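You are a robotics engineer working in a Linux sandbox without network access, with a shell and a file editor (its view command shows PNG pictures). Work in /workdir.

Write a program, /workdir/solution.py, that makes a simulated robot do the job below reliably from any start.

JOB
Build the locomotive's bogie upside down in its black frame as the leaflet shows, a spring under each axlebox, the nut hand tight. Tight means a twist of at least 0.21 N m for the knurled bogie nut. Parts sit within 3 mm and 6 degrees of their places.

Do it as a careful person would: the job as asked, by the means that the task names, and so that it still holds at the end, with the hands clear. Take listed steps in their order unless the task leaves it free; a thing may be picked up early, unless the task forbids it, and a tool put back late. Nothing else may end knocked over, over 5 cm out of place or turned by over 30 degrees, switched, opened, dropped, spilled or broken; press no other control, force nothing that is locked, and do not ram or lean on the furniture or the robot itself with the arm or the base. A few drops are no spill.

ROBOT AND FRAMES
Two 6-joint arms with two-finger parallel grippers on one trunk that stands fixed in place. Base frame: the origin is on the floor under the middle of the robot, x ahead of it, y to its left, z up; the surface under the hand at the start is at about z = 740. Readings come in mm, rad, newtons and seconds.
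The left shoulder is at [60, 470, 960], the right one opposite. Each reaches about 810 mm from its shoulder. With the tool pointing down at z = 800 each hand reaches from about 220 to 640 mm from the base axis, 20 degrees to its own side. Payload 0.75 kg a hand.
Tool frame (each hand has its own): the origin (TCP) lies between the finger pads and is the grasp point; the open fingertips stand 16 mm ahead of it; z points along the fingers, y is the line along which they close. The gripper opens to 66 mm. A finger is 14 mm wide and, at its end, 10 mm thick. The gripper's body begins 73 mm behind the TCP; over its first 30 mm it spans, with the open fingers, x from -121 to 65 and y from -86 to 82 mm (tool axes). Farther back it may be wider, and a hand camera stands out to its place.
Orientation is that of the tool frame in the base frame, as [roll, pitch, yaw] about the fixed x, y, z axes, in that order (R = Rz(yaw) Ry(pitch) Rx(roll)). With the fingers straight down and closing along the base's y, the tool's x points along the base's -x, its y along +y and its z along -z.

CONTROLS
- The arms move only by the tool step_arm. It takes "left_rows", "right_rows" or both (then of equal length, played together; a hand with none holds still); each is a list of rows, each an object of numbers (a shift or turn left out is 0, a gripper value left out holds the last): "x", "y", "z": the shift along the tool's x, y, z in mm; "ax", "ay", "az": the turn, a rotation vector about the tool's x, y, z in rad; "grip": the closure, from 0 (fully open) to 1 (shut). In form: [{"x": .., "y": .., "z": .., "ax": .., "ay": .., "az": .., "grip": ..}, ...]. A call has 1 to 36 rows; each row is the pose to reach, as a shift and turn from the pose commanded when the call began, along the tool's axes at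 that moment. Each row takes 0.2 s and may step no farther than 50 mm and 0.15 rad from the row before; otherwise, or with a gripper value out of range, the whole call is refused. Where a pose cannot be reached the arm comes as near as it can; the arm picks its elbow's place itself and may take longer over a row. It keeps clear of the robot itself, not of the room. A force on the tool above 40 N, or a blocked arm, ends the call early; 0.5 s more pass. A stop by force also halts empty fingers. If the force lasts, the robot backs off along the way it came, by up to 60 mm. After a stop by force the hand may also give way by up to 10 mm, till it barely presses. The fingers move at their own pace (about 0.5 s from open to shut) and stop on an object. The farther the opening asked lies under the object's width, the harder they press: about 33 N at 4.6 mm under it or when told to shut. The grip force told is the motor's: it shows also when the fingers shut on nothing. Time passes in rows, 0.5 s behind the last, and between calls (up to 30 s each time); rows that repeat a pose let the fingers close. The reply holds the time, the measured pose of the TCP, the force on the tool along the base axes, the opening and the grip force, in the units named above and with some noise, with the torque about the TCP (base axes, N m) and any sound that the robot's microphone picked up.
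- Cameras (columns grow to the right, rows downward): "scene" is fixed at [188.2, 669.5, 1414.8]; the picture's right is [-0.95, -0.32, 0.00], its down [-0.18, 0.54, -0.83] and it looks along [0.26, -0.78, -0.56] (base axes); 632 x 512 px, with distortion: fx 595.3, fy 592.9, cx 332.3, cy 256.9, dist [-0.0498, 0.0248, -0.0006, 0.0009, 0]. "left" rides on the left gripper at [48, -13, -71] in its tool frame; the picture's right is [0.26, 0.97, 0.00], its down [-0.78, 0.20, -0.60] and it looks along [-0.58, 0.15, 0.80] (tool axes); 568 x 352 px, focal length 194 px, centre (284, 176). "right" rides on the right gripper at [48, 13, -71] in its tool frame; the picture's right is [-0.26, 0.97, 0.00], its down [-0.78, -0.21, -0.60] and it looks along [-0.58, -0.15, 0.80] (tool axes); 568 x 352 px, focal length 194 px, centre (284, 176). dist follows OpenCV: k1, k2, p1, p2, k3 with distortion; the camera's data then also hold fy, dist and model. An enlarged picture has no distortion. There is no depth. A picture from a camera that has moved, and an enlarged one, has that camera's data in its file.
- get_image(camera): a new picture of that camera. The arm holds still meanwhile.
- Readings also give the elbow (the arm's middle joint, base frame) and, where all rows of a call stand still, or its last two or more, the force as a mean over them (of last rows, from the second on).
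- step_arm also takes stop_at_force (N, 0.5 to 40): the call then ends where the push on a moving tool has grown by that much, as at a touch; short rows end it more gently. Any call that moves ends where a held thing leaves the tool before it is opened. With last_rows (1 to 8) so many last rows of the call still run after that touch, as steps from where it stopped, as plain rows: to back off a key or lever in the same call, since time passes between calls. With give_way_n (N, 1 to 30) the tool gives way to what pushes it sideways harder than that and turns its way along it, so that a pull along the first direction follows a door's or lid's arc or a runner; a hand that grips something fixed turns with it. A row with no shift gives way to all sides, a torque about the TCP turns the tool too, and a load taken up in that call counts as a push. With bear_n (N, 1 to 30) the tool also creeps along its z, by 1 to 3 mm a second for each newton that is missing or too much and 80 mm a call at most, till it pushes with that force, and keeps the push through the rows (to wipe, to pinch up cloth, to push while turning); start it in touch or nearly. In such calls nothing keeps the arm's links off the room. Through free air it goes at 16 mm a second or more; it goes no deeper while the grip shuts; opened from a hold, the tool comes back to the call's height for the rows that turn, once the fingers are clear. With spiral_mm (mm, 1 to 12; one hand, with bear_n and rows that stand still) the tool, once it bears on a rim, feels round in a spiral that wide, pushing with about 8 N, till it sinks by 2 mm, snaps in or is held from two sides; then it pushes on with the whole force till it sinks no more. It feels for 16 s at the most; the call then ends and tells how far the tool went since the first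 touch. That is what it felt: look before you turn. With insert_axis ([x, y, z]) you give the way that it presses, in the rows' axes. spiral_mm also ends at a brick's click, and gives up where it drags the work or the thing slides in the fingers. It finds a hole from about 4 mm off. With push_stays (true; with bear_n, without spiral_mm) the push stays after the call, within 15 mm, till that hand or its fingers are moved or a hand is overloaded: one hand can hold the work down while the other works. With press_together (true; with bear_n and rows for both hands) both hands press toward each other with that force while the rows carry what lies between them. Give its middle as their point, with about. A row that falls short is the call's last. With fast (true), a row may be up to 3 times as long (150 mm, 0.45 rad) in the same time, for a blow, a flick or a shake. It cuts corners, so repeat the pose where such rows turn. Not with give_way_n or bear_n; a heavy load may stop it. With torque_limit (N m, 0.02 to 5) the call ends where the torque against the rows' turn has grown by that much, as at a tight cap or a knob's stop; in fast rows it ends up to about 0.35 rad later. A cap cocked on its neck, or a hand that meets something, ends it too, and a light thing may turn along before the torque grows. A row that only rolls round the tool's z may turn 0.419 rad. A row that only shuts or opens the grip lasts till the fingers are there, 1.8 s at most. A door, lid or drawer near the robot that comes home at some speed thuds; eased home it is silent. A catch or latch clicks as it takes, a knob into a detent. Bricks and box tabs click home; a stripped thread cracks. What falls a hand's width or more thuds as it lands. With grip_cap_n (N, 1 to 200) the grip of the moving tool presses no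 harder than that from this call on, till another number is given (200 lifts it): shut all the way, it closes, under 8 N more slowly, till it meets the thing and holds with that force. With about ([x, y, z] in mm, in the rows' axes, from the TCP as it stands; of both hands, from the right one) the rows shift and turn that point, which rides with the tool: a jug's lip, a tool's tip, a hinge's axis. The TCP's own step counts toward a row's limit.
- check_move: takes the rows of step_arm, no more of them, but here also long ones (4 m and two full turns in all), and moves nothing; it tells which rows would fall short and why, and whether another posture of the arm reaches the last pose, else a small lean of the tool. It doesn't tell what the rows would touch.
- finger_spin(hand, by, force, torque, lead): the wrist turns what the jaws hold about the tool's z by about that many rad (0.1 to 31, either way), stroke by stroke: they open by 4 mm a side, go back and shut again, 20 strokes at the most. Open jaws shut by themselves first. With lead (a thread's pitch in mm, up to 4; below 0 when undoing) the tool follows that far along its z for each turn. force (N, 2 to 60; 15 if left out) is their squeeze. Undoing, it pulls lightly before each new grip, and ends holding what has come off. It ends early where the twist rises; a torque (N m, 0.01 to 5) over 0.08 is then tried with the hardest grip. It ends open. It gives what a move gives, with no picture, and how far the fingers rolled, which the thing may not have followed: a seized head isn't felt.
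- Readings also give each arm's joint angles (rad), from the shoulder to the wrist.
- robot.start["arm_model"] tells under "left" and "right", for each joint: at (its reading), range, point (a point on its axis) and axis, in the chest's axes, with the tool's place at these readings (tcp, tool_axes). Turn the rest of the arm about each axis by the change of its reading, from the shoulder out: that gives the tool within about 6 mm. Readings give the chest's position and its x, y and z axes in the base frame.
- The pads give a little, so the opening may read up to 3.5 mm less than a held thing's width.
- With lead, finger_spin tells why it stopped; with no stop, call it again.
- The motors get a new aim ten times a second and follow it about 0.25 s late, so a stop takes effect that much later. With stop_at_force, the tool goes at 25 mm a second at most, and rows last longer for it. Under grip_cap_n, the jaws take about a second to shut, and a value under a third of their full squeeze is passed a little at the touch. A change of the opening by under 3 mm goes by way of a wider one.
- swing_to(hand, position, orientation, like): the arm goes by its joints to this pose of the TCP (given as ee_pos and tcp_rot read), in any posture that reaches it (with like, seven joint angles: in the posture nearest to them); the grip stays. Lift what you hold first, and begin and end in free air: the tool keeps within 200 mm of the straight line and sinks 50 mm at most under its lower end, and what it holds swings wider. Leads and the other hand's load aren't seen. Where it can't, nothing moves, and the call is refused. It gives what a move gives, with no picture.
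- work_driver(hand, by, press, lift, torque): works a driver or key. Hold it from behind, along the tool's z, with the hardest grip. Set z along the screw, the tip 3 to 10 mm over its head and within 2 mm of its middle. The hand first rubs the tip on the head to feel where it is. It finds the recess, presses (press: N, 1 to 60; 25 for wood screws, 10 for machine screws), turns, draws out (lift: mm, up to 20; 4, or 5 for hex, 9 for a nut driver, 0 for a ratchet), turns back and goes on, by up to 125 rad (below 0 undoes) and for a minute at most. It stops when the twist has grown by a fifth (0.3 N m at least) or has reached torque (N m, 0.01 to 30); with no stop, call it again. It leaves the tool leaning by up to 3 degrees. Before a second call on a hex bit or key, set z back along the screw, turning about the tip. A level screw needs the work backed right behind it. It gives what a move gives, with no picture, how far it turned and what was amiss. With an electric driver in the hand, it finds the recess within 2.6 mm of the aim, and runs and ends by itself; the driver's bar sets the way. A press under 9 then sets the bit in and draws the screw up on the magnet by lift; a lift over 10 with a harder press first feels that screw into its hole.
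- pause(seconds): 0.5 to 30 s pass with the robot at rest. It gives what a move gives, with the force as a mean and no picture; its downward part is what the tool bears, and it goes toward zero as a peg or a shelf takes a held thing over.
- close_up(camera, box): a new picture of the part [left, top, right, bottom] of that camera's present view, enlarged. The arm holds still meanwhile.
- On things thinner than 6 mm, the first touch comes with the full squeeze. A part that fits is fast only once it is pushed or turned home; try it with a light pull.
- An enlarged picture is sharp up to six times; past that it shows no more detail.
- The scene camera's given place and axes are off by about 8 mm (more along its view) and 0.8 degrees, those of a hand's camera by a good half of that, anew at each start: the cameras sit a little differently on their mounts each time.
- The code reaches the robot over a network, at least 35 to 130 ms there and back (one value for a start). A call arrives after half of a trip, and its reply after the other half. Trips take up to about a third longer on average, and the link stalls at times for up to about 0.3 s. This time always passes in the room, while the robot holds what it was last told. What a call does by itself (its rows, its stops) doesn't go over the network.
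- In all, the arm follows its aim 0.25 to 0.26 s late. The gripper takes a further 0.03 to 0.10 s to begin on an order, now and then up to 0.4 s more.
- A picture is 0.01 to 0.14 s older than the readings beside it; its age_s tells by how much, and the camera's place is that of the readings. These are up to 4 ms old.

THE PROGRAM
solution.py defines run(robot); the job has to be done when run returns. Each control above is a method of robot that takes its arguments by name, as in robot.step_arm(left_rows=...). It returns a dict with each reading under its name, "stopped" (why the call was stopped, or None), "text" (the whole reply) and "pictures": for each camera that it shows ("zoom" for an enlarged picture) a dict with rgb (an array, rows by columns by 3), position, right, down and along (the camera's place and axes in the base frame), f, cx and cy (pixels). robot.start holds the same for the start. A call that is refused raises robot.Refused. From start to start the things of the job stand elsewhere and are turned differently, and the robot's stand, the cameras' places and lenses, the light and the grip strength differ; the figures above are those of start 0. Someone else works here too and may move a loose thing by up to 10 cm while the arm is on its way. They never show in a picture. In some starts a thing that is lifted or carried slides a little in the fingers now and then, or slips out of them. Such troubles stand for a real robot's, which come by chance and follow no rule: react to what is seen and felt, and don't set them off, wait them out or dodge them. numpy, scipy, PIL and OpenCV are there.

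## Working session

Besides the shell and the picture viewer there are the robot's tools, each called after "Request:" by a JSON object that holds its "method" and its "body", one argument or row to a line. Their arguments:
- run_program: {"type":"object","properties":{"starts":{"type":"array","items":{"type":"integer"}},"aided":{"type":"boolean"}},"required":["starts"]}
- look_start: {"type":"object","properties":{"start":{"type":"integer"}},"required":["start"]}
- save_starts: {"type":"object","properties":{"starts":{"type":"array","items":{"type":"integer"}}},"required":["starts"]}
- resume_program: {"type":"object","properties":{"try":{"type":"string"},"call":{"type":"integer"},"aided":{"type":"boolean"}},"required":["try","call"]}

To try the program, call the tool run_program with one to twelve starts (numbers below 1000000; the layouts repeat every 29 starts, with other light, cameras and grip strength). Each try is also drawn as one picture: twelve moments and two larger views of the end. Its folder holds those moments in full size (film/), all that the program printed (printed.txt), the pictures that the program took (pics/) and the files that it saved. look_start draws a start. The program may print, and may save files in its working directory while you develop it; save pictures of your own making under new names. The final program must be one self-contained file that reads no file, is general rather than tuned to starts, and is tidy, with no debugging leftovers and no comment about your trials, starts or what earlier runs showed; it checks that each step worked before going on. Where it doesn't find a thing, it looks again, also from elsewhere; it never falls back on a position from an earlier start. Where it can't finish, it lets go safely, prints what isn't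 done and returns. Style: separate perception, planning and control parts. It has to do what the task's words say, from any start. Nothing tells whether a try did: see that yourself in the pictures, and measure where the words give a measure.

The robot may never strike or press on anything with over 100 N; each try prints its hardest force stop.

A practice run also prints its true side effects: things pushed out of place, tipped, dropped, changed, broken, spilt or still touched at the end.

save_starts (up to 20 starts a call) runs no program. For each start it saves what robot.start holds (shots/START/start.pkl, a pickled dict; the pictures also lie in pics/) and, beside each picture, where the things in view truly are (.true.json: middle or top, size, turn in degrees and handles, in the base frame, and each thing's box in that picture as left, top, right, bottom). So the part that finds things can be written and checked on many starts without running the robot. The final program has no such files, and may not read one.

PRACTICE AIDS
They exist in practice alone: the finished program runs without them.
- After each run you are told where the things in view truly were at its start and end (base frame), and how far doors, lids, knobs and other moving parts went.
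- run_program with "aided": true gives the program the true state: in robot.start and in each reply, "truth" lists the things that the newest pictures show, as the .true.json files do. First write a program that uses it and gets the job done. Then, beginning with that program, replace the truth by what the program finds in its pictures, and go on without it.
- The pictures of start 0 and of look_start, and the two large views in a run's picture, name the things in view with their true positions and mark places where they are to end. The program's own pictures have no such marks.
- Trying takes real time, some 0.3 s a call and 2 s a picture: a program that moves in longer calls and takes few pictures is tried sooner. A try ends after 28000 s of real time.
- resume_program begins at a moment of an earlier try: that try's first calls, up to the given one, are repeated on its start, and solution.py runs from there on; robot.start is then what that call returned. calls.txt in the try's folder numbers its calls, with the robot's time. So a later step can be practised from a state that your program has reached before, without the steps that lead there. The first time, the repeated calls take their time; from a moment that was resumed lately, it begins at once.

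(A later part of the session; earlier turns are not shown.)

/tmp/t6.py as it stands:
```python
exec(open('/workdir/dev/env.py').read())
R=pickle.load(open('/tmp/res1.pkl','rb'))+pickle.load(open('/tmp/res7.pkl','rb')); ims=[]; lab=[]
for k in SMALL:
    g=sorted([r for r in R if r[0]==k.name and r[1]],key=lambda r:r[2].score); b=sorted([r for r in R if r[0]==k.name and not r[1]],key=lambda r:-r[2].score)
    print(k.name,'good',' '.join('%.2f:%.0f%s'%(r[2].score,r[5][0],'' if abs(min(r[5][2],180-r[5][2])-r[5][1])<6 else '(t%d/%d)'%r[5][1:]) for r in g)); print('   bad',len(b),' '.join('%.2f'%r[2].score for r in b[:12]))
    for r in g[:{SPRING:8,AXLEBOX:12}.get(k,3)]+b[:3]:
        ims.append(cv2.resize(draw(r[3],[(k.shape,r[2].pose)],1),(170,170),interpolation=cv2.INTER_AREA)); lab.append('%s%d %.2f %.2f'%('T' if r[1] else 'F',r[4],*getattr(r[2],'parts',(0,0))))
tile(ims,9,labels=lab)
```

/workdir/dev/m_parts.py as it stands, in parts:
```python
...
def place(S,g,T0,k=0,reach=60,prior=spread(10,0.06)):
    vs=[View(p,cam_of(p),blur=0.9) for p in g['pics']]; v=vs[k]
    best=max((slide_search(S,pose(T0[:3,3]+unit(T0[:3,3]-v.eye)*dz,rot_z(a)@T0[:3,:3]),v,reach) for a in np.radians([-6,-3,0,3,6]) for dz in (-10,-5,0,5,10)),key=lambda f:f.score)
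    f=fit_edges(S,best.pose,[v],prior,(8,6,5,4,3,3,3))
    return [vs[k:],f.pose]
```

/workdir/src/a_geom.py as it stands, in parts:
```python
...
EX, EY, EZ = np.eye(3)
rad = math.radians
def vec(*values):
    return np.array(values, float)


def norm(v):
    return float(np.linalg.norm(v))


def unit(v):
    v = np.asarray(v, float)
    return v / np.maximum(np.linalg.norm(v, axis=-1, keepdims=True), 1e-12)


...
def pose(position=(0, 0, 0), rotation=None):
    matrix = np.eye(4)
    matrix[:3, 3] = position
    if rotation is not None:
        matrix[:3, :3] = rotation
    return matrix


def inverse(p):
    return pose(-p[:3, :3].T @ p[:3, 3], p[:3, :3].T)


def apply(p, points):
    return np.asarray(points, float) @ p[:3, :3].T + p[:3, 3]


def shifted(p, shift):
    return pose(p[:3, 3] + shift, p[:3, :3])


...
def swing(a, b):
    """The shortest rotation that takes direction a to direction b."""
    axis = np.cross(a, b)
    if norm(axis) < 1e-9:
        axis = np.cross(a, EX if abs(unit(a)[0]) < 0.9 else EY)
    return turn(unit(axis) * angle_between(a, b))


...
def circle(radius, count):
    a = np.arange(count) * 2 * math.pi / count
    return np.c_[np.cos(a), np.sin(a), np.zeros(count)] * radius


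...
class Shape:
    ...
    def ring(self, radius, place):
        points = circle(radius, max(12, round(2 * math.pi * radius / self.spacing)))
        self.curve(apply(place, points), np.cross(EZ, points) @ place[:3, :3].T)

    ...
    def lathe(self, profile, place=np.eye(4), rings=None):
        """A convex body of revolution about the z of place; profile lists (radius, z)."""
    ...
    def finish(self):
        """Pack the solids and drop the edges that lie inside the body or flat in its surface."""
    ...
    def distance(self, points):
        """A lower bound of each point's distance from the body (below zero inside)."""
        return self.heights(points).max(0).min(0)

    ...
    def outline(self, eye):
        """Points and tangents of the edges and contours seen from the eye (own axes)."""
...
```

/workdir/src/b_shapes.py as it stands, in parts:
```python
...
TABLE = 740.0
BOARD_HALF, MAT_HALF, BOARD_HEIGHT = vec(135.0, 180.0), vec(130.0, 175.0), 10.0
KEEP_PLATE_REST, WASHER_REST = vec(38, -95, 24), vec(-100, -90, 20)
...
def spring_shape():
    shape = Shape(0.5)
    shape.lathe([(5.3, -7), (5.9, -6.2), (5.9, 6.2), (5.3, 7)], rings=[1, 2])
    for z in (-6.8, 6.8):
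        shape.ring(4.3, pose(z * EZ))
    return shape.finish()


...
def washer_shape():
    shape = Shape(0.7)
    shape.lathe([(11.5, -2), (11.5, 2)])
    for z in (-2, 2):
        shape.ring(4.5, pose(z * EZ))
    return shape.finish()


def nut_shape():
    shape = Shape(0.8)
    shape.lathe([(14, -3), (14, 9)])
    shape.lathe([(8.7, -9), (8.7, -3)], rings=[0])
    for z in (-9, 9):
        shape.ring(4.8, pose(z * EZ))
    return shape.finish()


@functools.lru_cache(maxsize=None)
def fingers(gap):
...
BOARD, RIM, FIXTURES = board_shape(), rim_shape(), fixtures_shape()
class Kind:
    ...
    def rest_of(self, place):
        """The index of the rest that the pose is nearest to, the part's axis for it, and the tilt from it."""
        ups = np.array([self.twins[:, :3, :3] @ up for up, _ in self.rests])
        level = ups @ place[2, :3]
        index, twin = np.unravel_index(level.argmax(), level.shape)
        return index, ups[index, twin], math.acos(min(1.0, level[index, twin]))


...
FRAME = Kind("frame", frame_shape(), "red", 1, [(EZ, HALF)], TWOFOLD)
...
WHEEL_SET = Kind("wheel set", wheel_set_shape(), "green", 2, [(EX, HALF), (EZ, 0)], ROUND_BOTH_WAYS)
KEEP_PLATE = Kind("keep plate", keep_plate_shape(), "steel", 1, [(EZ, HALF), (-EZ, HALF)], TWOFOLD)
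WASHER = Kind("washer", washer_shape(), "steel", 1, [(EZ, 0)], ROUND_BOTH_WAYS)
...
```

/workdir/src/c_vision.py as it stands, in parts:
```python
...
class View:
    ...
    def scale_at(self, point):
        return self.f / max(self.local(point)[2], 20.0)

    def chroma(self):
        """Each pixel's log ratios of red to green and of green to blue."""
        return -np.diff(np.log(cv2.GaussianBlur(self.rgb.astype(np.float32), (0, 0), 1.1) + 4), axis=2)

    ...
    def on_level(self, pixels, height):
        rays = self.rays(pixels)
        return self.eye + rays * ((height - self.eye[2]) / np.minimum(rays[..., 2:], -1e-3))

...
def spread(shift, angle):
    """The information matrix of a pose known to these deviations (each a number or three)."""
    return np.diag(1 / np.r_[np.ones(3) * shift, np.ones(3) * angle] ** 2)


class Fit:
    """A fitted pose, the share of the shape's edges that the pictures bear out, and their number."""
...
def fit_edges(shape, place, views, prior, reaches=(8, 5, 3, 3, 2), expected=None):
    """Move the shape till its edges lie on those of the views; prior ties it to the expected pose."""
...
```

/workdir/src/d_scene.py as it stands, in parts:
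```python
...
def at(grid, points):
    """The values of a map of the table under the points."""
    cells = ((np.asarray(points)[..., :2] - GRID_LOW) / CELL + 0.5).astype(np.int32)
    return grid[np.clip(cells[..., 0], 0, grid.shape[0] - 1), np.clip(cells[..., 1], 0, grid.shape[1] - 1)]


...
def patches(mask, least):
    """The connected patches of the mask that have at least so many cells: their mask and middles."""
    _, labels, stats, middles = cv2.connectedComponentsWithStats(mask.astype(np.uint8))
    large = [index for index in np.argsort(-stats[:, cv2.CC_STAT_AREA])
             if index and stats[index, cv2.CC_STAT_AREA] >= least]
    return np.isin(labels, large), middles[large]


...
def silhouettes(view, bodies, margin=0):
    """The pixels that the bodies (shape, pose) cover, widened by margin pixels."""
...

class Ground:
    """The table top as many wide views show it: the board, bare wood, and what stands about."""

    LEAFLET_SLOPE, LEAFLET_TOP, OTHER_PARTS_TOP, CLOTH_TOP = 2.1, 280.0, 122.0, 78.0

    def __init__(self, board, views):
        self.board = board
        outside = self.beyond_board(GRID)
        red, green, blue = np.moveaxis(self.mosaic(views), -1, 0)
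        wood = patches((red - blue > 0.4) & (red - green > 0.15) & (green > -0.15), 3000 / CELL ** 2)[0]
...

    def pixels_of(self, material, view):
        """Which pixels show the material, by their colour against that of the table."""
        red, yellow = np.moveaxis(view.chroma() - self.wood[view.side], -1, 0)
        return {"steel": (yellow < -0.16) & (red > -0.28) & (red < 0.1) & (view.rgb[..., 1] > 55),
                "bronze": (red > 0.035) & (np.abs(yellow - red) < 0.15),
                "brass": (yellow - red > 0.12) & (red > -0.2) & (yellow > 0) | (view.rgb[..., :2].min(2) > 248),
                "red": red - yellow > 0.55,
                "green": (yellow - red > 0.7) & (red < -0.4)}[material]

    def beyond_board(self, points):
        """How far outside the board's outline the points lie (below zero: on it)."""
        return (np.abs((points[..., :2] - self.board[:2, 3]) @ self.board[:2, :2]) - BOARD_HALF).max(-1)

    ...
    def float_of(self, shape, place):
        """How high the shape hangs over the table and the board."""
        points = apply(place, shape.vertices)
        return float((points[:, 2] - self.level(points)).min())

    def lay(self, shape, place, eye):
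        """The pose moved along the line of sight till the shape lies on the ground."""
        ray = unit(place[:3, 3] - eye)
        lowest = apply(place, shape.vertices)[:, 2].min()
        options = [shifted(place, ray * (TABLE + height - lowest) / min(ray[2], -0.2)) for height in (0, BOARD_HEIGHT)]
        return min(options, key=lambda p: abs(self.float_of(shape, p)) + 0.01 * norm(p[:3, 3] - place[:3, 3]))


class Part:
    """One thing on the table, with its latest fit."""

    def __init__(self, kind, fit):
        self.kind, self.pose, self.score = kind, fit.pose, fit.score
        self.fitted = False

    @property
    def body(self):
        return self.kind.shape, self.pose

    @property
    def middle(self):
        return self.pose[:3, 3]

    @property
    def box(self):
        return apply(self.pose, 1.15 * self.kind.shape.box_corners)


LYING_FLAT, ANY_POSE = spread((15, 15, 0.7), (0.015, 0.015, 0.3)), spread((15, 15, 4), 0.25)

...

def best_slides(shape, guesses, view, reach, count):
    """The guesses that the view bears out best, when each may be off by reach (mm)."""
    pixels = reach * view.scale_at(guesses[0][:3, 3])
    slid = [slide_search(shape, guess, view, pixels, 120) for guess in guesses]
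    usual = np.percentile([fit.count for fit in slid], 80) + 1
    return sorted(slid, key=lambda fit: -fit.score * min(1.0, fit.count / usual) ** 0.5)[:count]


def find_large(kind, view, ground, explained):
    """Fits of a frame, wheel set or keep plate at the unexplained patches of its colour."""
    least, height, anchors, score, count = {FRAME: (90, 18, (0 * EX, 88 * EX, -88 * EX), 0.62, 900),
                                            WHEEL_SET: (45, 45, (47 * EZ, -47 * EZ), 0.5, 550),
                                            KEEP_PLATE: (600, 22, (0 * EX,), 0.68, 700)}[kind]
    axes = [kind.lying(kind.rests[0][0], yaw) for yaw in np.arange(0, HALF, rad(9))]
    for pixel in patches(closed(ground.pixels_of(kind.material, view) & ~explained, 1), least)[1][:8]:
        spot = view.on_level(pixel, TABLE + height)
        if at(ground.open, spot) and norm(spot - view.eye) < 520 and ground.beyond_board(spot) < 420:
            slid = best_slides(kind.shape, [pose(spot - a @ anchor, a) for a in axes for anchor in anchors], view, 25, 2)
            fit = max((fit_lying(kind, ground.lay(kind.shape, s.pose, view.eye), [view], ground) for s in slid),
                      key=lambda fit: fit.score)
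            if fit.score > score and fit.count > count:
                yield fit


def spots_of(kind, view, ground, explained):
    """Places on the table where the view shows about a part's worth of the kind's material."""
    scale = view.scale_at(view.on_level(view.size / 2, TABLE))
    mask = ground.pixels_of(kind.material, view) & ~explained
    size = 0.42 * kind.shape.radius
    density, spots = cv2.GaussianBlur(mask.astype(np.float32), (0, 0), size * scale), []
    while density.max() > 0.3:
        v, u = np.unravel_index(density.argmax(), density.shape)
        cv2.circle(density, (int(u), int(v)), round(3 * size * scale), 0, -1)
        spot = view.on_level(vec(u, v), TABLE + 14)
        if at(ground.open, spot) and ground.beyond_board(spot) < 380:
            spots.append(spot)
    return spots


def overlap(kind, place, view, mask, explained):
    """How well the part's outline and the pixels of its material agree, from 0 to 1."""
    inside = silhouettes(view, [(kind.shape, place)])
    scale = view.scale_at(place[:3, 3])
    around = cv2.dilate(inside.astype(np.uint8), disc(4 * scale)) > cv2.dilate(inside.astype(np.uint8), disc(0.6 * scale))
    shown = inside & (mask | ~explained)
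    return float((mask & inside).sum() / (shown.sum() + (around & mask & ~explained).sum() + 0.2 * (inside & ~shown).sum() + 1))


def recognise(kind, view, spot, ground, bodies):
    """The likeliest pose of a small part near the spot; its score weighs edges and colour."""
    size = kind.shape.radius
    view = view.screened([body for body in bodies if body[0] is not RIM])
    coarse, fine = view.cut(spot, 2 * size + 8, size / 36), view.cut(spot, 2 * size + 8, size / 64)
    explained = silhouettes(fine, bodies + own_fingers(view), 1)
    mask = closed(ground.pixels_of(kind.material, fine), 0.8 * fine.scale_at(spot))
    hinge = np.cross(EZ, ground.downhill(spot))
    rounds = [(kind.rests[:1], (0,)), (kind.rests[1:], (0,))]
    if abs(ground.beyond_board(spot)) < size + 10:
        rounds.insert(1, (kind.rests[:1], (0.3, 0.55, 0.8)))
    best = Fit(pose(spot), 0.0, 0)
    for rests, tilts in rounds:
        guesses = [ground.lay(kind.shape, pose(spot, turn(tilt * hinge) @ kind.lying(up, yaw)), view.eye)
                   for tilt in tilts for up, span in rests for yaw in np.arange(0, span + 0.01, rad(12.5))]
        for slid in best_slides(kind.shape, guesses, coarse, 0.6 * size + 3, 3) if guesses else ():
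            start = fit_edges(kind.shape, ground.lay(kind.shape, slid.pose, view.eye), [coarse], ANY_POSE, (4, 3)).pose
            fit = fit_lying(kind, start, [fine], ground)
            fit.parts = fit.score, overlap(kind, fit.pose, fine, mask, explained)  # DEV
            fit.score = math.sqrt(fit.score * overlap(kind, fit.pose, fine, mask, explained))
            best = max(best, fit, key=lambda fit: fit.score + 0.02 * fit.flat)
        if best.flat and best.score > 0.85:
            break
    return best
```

View /tmp/a.png

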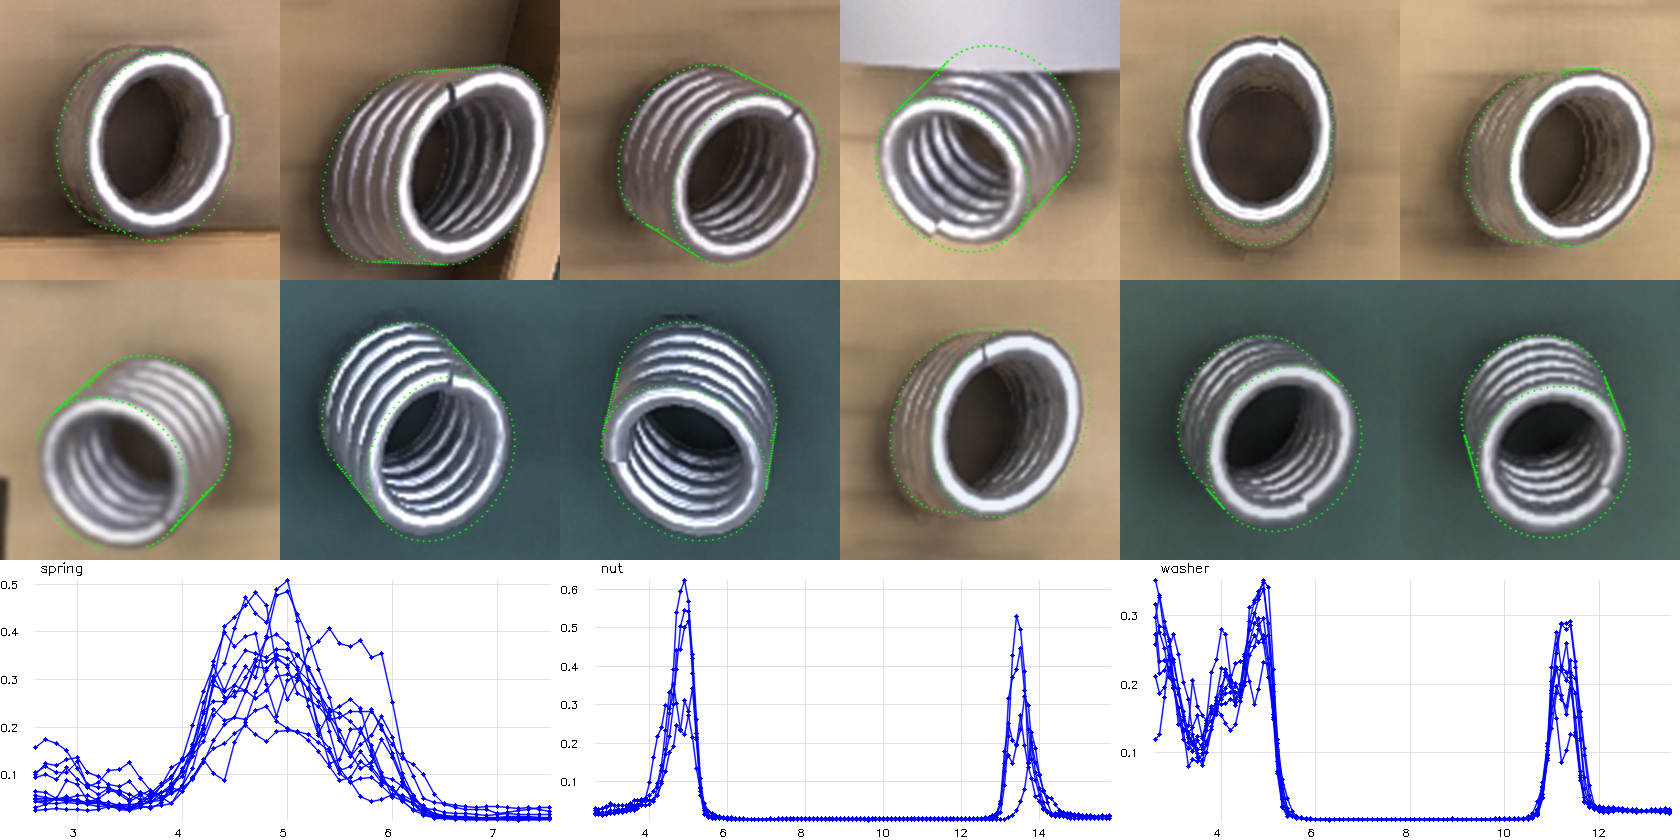

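```bash
cd /workdir && python3 - <<'E'
s=open('/workdir/src/b_shapes.py').read()
s=s.replace('''    shape.lathe([(5.3, -7), (5.9, -6.2), (5.9, 6.2), (5.3, 7)], rings=[1, 2])
    for z in (-6.8, 6.8):
        shape.ring(4.3, pose(z * EZ))
''','''    shape.lathe([(5.5, -7), (5.85, -6), (5.85, 6), (5.5, 7)], rings=[0, 3])
    for z in (-7, 7):
        shape.ring(4.5, pose(z * EZ))
''').replace("[(11.5, -2), (11.5, 2)]","[(11.3, -2), (11.3, 2)]").replace("shape.ring(4.5, pose(z * EZ))\n    return shape.finish()\n\n\ndef nut","shape.ring(4.8, pose(z * EZ))\n    return shape.finish()\n\n\ndef nut")
s=s.replace("shape.lathe([(14, -3), (14, 9)])","shape.lathe([(13.5, -3), (13.9, -2.5), (13.9, 8.5), (13.5, 9)], rings=[0, 3])").replace("""    for z in (-9, 9):
        shape.ring(4.8,""","""    for z in (-9, 9):
        shape.ring(4.9,""")
open('/workdir/src/b_shapes.py','w').write(s)

s=open('/workdir/src/d_scene.py').read()
old=s[s.index("    def pixels_of("):s.index("    def beyond_board(")]
s=s.replace(old,'''    def pixels_of(self, material, view):
        """Which pixels show the material, by their colour against that of the table."""
        red, yellow = np.moveaxis(view.chroma() - self.wood[view.side], -1, 0)
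        if material == "bronze":
            return (red > np.where(silhouettes(view, [(BOARD, self.board)]), -0.13, 0.035)) & (np.abs(yellow - red) < 0.16)
        return {"steel": (yellow < -0.14) & (red > -0.28) & (red < 0.1) & (view.rgb[..., 1] > 55),
                "brass": (yellow - red > 0.12) & (red > -0.2) & (yellow > 0) | (view.rgb[..., 1] > 243),
                "red": red - yellow > 0.55,
                "green": (yellow - red > 0.7) & (red < -0.4)}[material]

''')
old=s[s.index("    def lay(self"):s.index("class Part:")]
s=s.replace(old,'''    def lay(self, kind, place, eye):
        """The pose moved along the line of sight till the part lies on its holder, the board or the table."""
        ray, points = unit(place[:3, 3] - eye), apply(place, kind.shape.vertices)

        def at_height(height):
            return shifted(place, ray * (TABLE + height - points[:, 2].min()) / min(ray[2], -0.2))

        if kind in HOLDERS:
            middle, reach = HOLDERS[kind]
            held = at_height(middle[2] + kind.shape.low[2])
            if norm((held[:3, 3] - apply(self.board, middle))[:2]) < reach:
                return held
        table, board = at_height(0), at_height(BOARD_HEIGHT)
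        doubts = [abs(self.float_of(kind.shape, p)) + 0.01 * norm(p[:3, 3] - place[:3, 3]) for p in (table, board)]
        leaning = kind.rest_of(place)[2] > rad(14)
        return table if doubts[0] < doubts[1] + 2 * (self.beyond_board(board[:3, 3]) > 2) + 4 * leaning else board

    def is_even(self, kind, place):
        """Whether nothing under the part could tilt it."""
        middle, radius = place[:3, 3], kind.shape.radius
        return abs(self.beyond_board(middle)) > radius + 2 and FIXTURES.distance([apply(inverse(self.board), middle)])[0] > radius


''')
s=s.replace('''class Ground:
    """The table top''','''HOLDERS = {WASHER: (WASHER_REST, 4.0), KEEP_PLATE: (KEEP_PLATE_REST, 30.0)}


class Ground:
    """The table top''')
old=s[s.index("LYING_FLAT, ANY_POSE"):s.index("def best_slides")]
s=s.replace(old,'''LYING_FLAT, LEANING = spread((15, 15, 0.1), (0.003, 0.003, 0.3)), spread((15, 15, 0.3), 0.25)
ANY_POSE = spread((15, 15, 6), 0.25)


def levelled(kind, place):
    up = place[:3, :3] @ kind.rest_of(place)[1]
    return pose(place[:3, 3], swing(up, EZ) @ place[:3, :3])


def fit_lying(kind, place, view, ground):
    """Fit the part as lying flat, or as leaning where the ground and the picture speak for that."""
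    shape = kind.shape
    if kind is WHEEL_SET:
        return fit_edges(shape, place, [view], ANY_POSE, (5, 4, 3, 3, 2, 2))
    flat = Fit(levelled(kind, place), 0.0, 0)
    for reaches in ((5, 4), (3, 2, 2)):
        flat = fit_edges(shape, ground.lay(kind, flat.pose, view.eye), [view], LYING_FLAT, reaches)
    flat.flat = True
    if kind is FRAME or ground.is_even(kind, flat.pose):
        return flat
    leaning = Fit(place, 0.0, 0)
    for reaches in ((5, 4), (3, 3), (2, 2)):
        leaning = fit_edges(shape, ground.lay(kind, leaning.pose, view.eye), [view], LEANING, reaches)
    return leaning if leaning.score > flat.score + 0.05 and kind.rest_of(leaning.pose)[2] > rad(4) else flat


''')
s=s.replace("""            fit = max((fit_lying(kind, ground.lay(kind.shape, s.pose, view.eye), [view], ground) for s in slid),
                      key=lambda fit: fit.score)""","""            fit = max((fit_lying(kind, guess.pose, view, ground) for guess in slid), key=lambda fit: fit.score)""")
old=s[s.index("def spots_of"):s.index("def overlap")]
s=s.replace(old,'''def spots_of(kind, view, ground, explained):
    """Places on the table where the view shows an island of the kind's material, of about its size."""
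    scale = view.scale_at(view.on_level(view.size / 2, TABLE))
    mask, size = ground.pixels_of(kind.material, view), 0.42 * kind.shape.radius * scale
    expanse = patches(mask, 12 * (kind.shape.radius * scale) ** 2)[0] if kind.material == "steel" else np.zeros_like(mask)
    mask = (mask & ~explained).astype(np.float32)
    density = cv2.GaussianBlur(mask * ~expanse, (0, 0), size) - 1.3 * cv2.blur(mask, (round(11 * size),) * 2)
    spots = []
    while density.max() > 0.2:
        v, u = np.unravel_index(density.argmax(), density.shape)
        cv2.circle(density, (int(u), int(v)), round(3 * size), 0, -1)
        spot = view.on_level(vec(u, v), TABLE + 14)
        if at(ground.open, spot) and ground.beyond_board(spot) < 380:
            spots.append(spot)
    return spots


''')
s=s.replace("ground.lay(kind.shape, pose(spot, turn","ground.lay(kind, pose(spot, turn").replace("""            start = fit_edges(kind.shape, ground.lay(kind.shape, slid.pose, view.eye), [coarse], ANY_POSE, (4, 3)).pose
            fit = fit_lying(kind, start, [fine], ground)""","""            start = fit_edges(kind.shape, ground.lay(kind, slid.pose, view.eye), [coarse], LEANING, (4, 3)).pose
            fit = fit_lying(kind, start, fine, ground)
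            fit.score *= min(1.0, fit.count / (0.6 * len(kind.shape.outline(apply(inverse(fit.pose), view.eye))[0])))""")
open('/workdir/src/d_scene.py','w').write(s)
E
export OMP_NUM_THREADS=1; python3 /tmp/t5.py 1 3 4 6 > /tmp/o1 2>&1 & python3 /tmp/t5.py 7 10 12 13 > /tmp/o2 2>&1; wait; cat /tmp/o1 /tmp/o2; sed -i 's/g\[:{SPRING:8,AXLEBOX:12}.get(k,3)\]+b\[:3\]/g[:{SPRING:6,AXLEBOX:1}.get(k,1)]+b[:{SPRING:5,AXLEBOX:4}.get(k,0)]/' /tmp/t6.py; python3 /tmp/t6.py
```

```text
1 5.7s [('f', 0.74, 1), ('w', 0.65, 7), ('k', 0.85, 0), ('w', 0.66, 3)]
   55 spots 21.1s missed []
3 9.3s [('f', 0.78, 0), ('w', 0.64, 9), ('k', 0.85, 0), ('w', 0.57, 7)]
   57 spots 20.5s missed [('bogie spring', [580.0, 87.0, 747.0])]
4 8.4s [('f', 0.78, 3), ('k', 0.84, 1), ('w', 0.64, 6), ('w', 0.69, 4)]
   50 spots 15.6s missed []
6 6.6s [('f', 0.76, 0), ('w', 0.58, 6), ('w', 0.65, 9), ('k', 0.85, 1)]
   64 spots 17.4s missed [('bronze axlebox', [396.0, 251.0, 751.0])]
7 8.1s [('f', 0.71, 2), ('w', 0.6, 3), ('k', 0.76, 0), ('w', 0.57, 5)]
   54 spots 20.3s missed []
10 7.2s [('f', 0.77, 0), ('w', 0.63, 13), ('k', 0.85, 0), ('w', 0.61, 15)]
   62 spots 21.8s missed [('bronze axlebox', [467.0, -126.0, 761.0])]
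12 7.7s [('f', 0.74, 0), ('w', 0.6, 14), ('k', 0.81, 1), ('w', 0.51, 7)]
   65 spots 20.5s missed []
13 5.9s [('f', 0.8, 4), ('w', 0.67, 7), ('k', 0.85, 0), ('w', 0.69, 7)]
   72 spots 22.3s missed []
spring good 0.00:3(t6/0) 0.60:14(t90/52) 0.65:1 0.67:0 0.67:2 0.67:0 0.68:2 0.69:1 0.71:1 0.72:1 0.72:1 0.72:0 0.74:1 0.75:2 0.76:1 0.77:0 0.77:0 0.77:1 0.78:3 0.78:0 0.78:1 0.79:2 0.80:0 0.80:1 0.80:1 0.82:1 0.83:0 0.84:1 0.84:1 0.88:0
   bad 80 0.65 0.62 0.62 0.61 0.60 0.60 0.59 0.59 0.59 0.59 0.58 0.58
axlebox good 0.57:1 0.66:0 0.69:0 0.69:1 0.69:2 0.69:0 0.73:1 0.74:1 0.74:1 0.75:1 0.75:1 0.76:3 0.76:2 0.76:0 0.76:1 0.77:1 0.77:1 0.77:1 0.77:3 0.77:1 0.78:1 0.78:2 0.79:1 0.79:1 0.81:1 0.81:1 0.83:2 0.84:2 0.84:1
   bad 123 0.57 0.56 0.54 0.54 0.53 0.52 0.52 0.51 0.51 0.51 0.51 0.51
washer good 0.88:1 0.88:0 0.88:1 0.89:0 0.89:0 0.89:1 0.89:1 0.90:1
   bad 110 0.64 0.60 0.60 0.58 0.58 0.57 0.57 0.56 0.56 0.55 0.55 0.55
nut good 0.28:0 0.76:2 0.84:1 0.87:1 0.88:3 0.89:1 0.90:1 0.91:1
   bad 8 0.55 0.38 0.36 0.34 0.34 0.31 0.27 0.25
```

View /tmp/a.png

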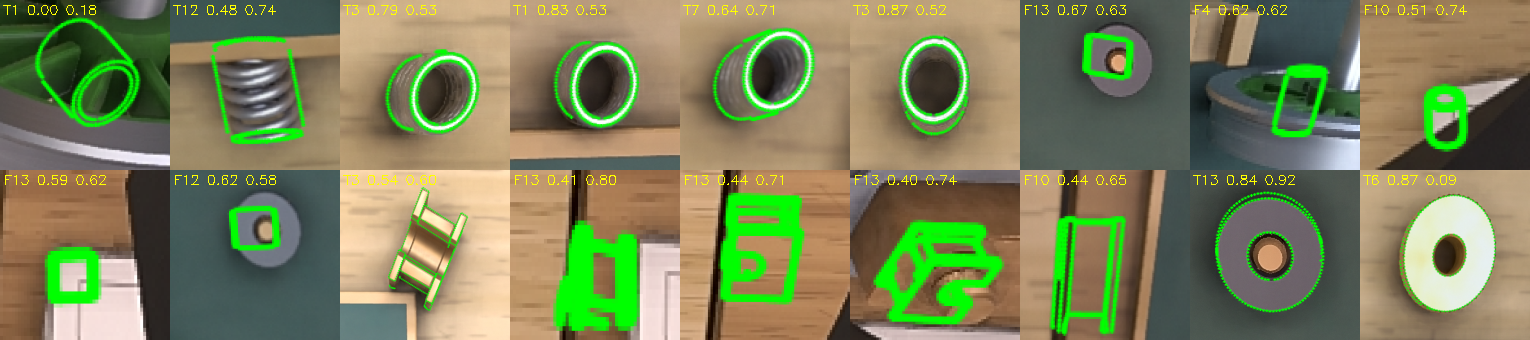

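```bash
cd /workdir; ls; wc -l src/*.py dev/*.py
```

```text
dev
pics
runs
shots
solution.py
src
start0
  218 src/a_geom.py
  187 src/b_shapes.py
  204 src/c_vision.py
  101 src/d_calib.py
  266 src/d_scene.py
   75 src/e_kin.py
  146 src/g_arm.py
   72 src/h_eyes.py
   12 dev/build.py
   10 dev/devlib.py
   58 dev/dv.py
   23 dev/e_cal.py
   28 dev/e_survey.py
   19 dev/e_tip.py
   41 dev/env.py
   46 dev/exp_base.py
   14 dev/kin.py
   22 dev/m_frame.py
   39 dev/m_parts.py
   17 dev/plot.py
   21 dev/sheet.py
   11 dev/truth.py
 1630 total
```

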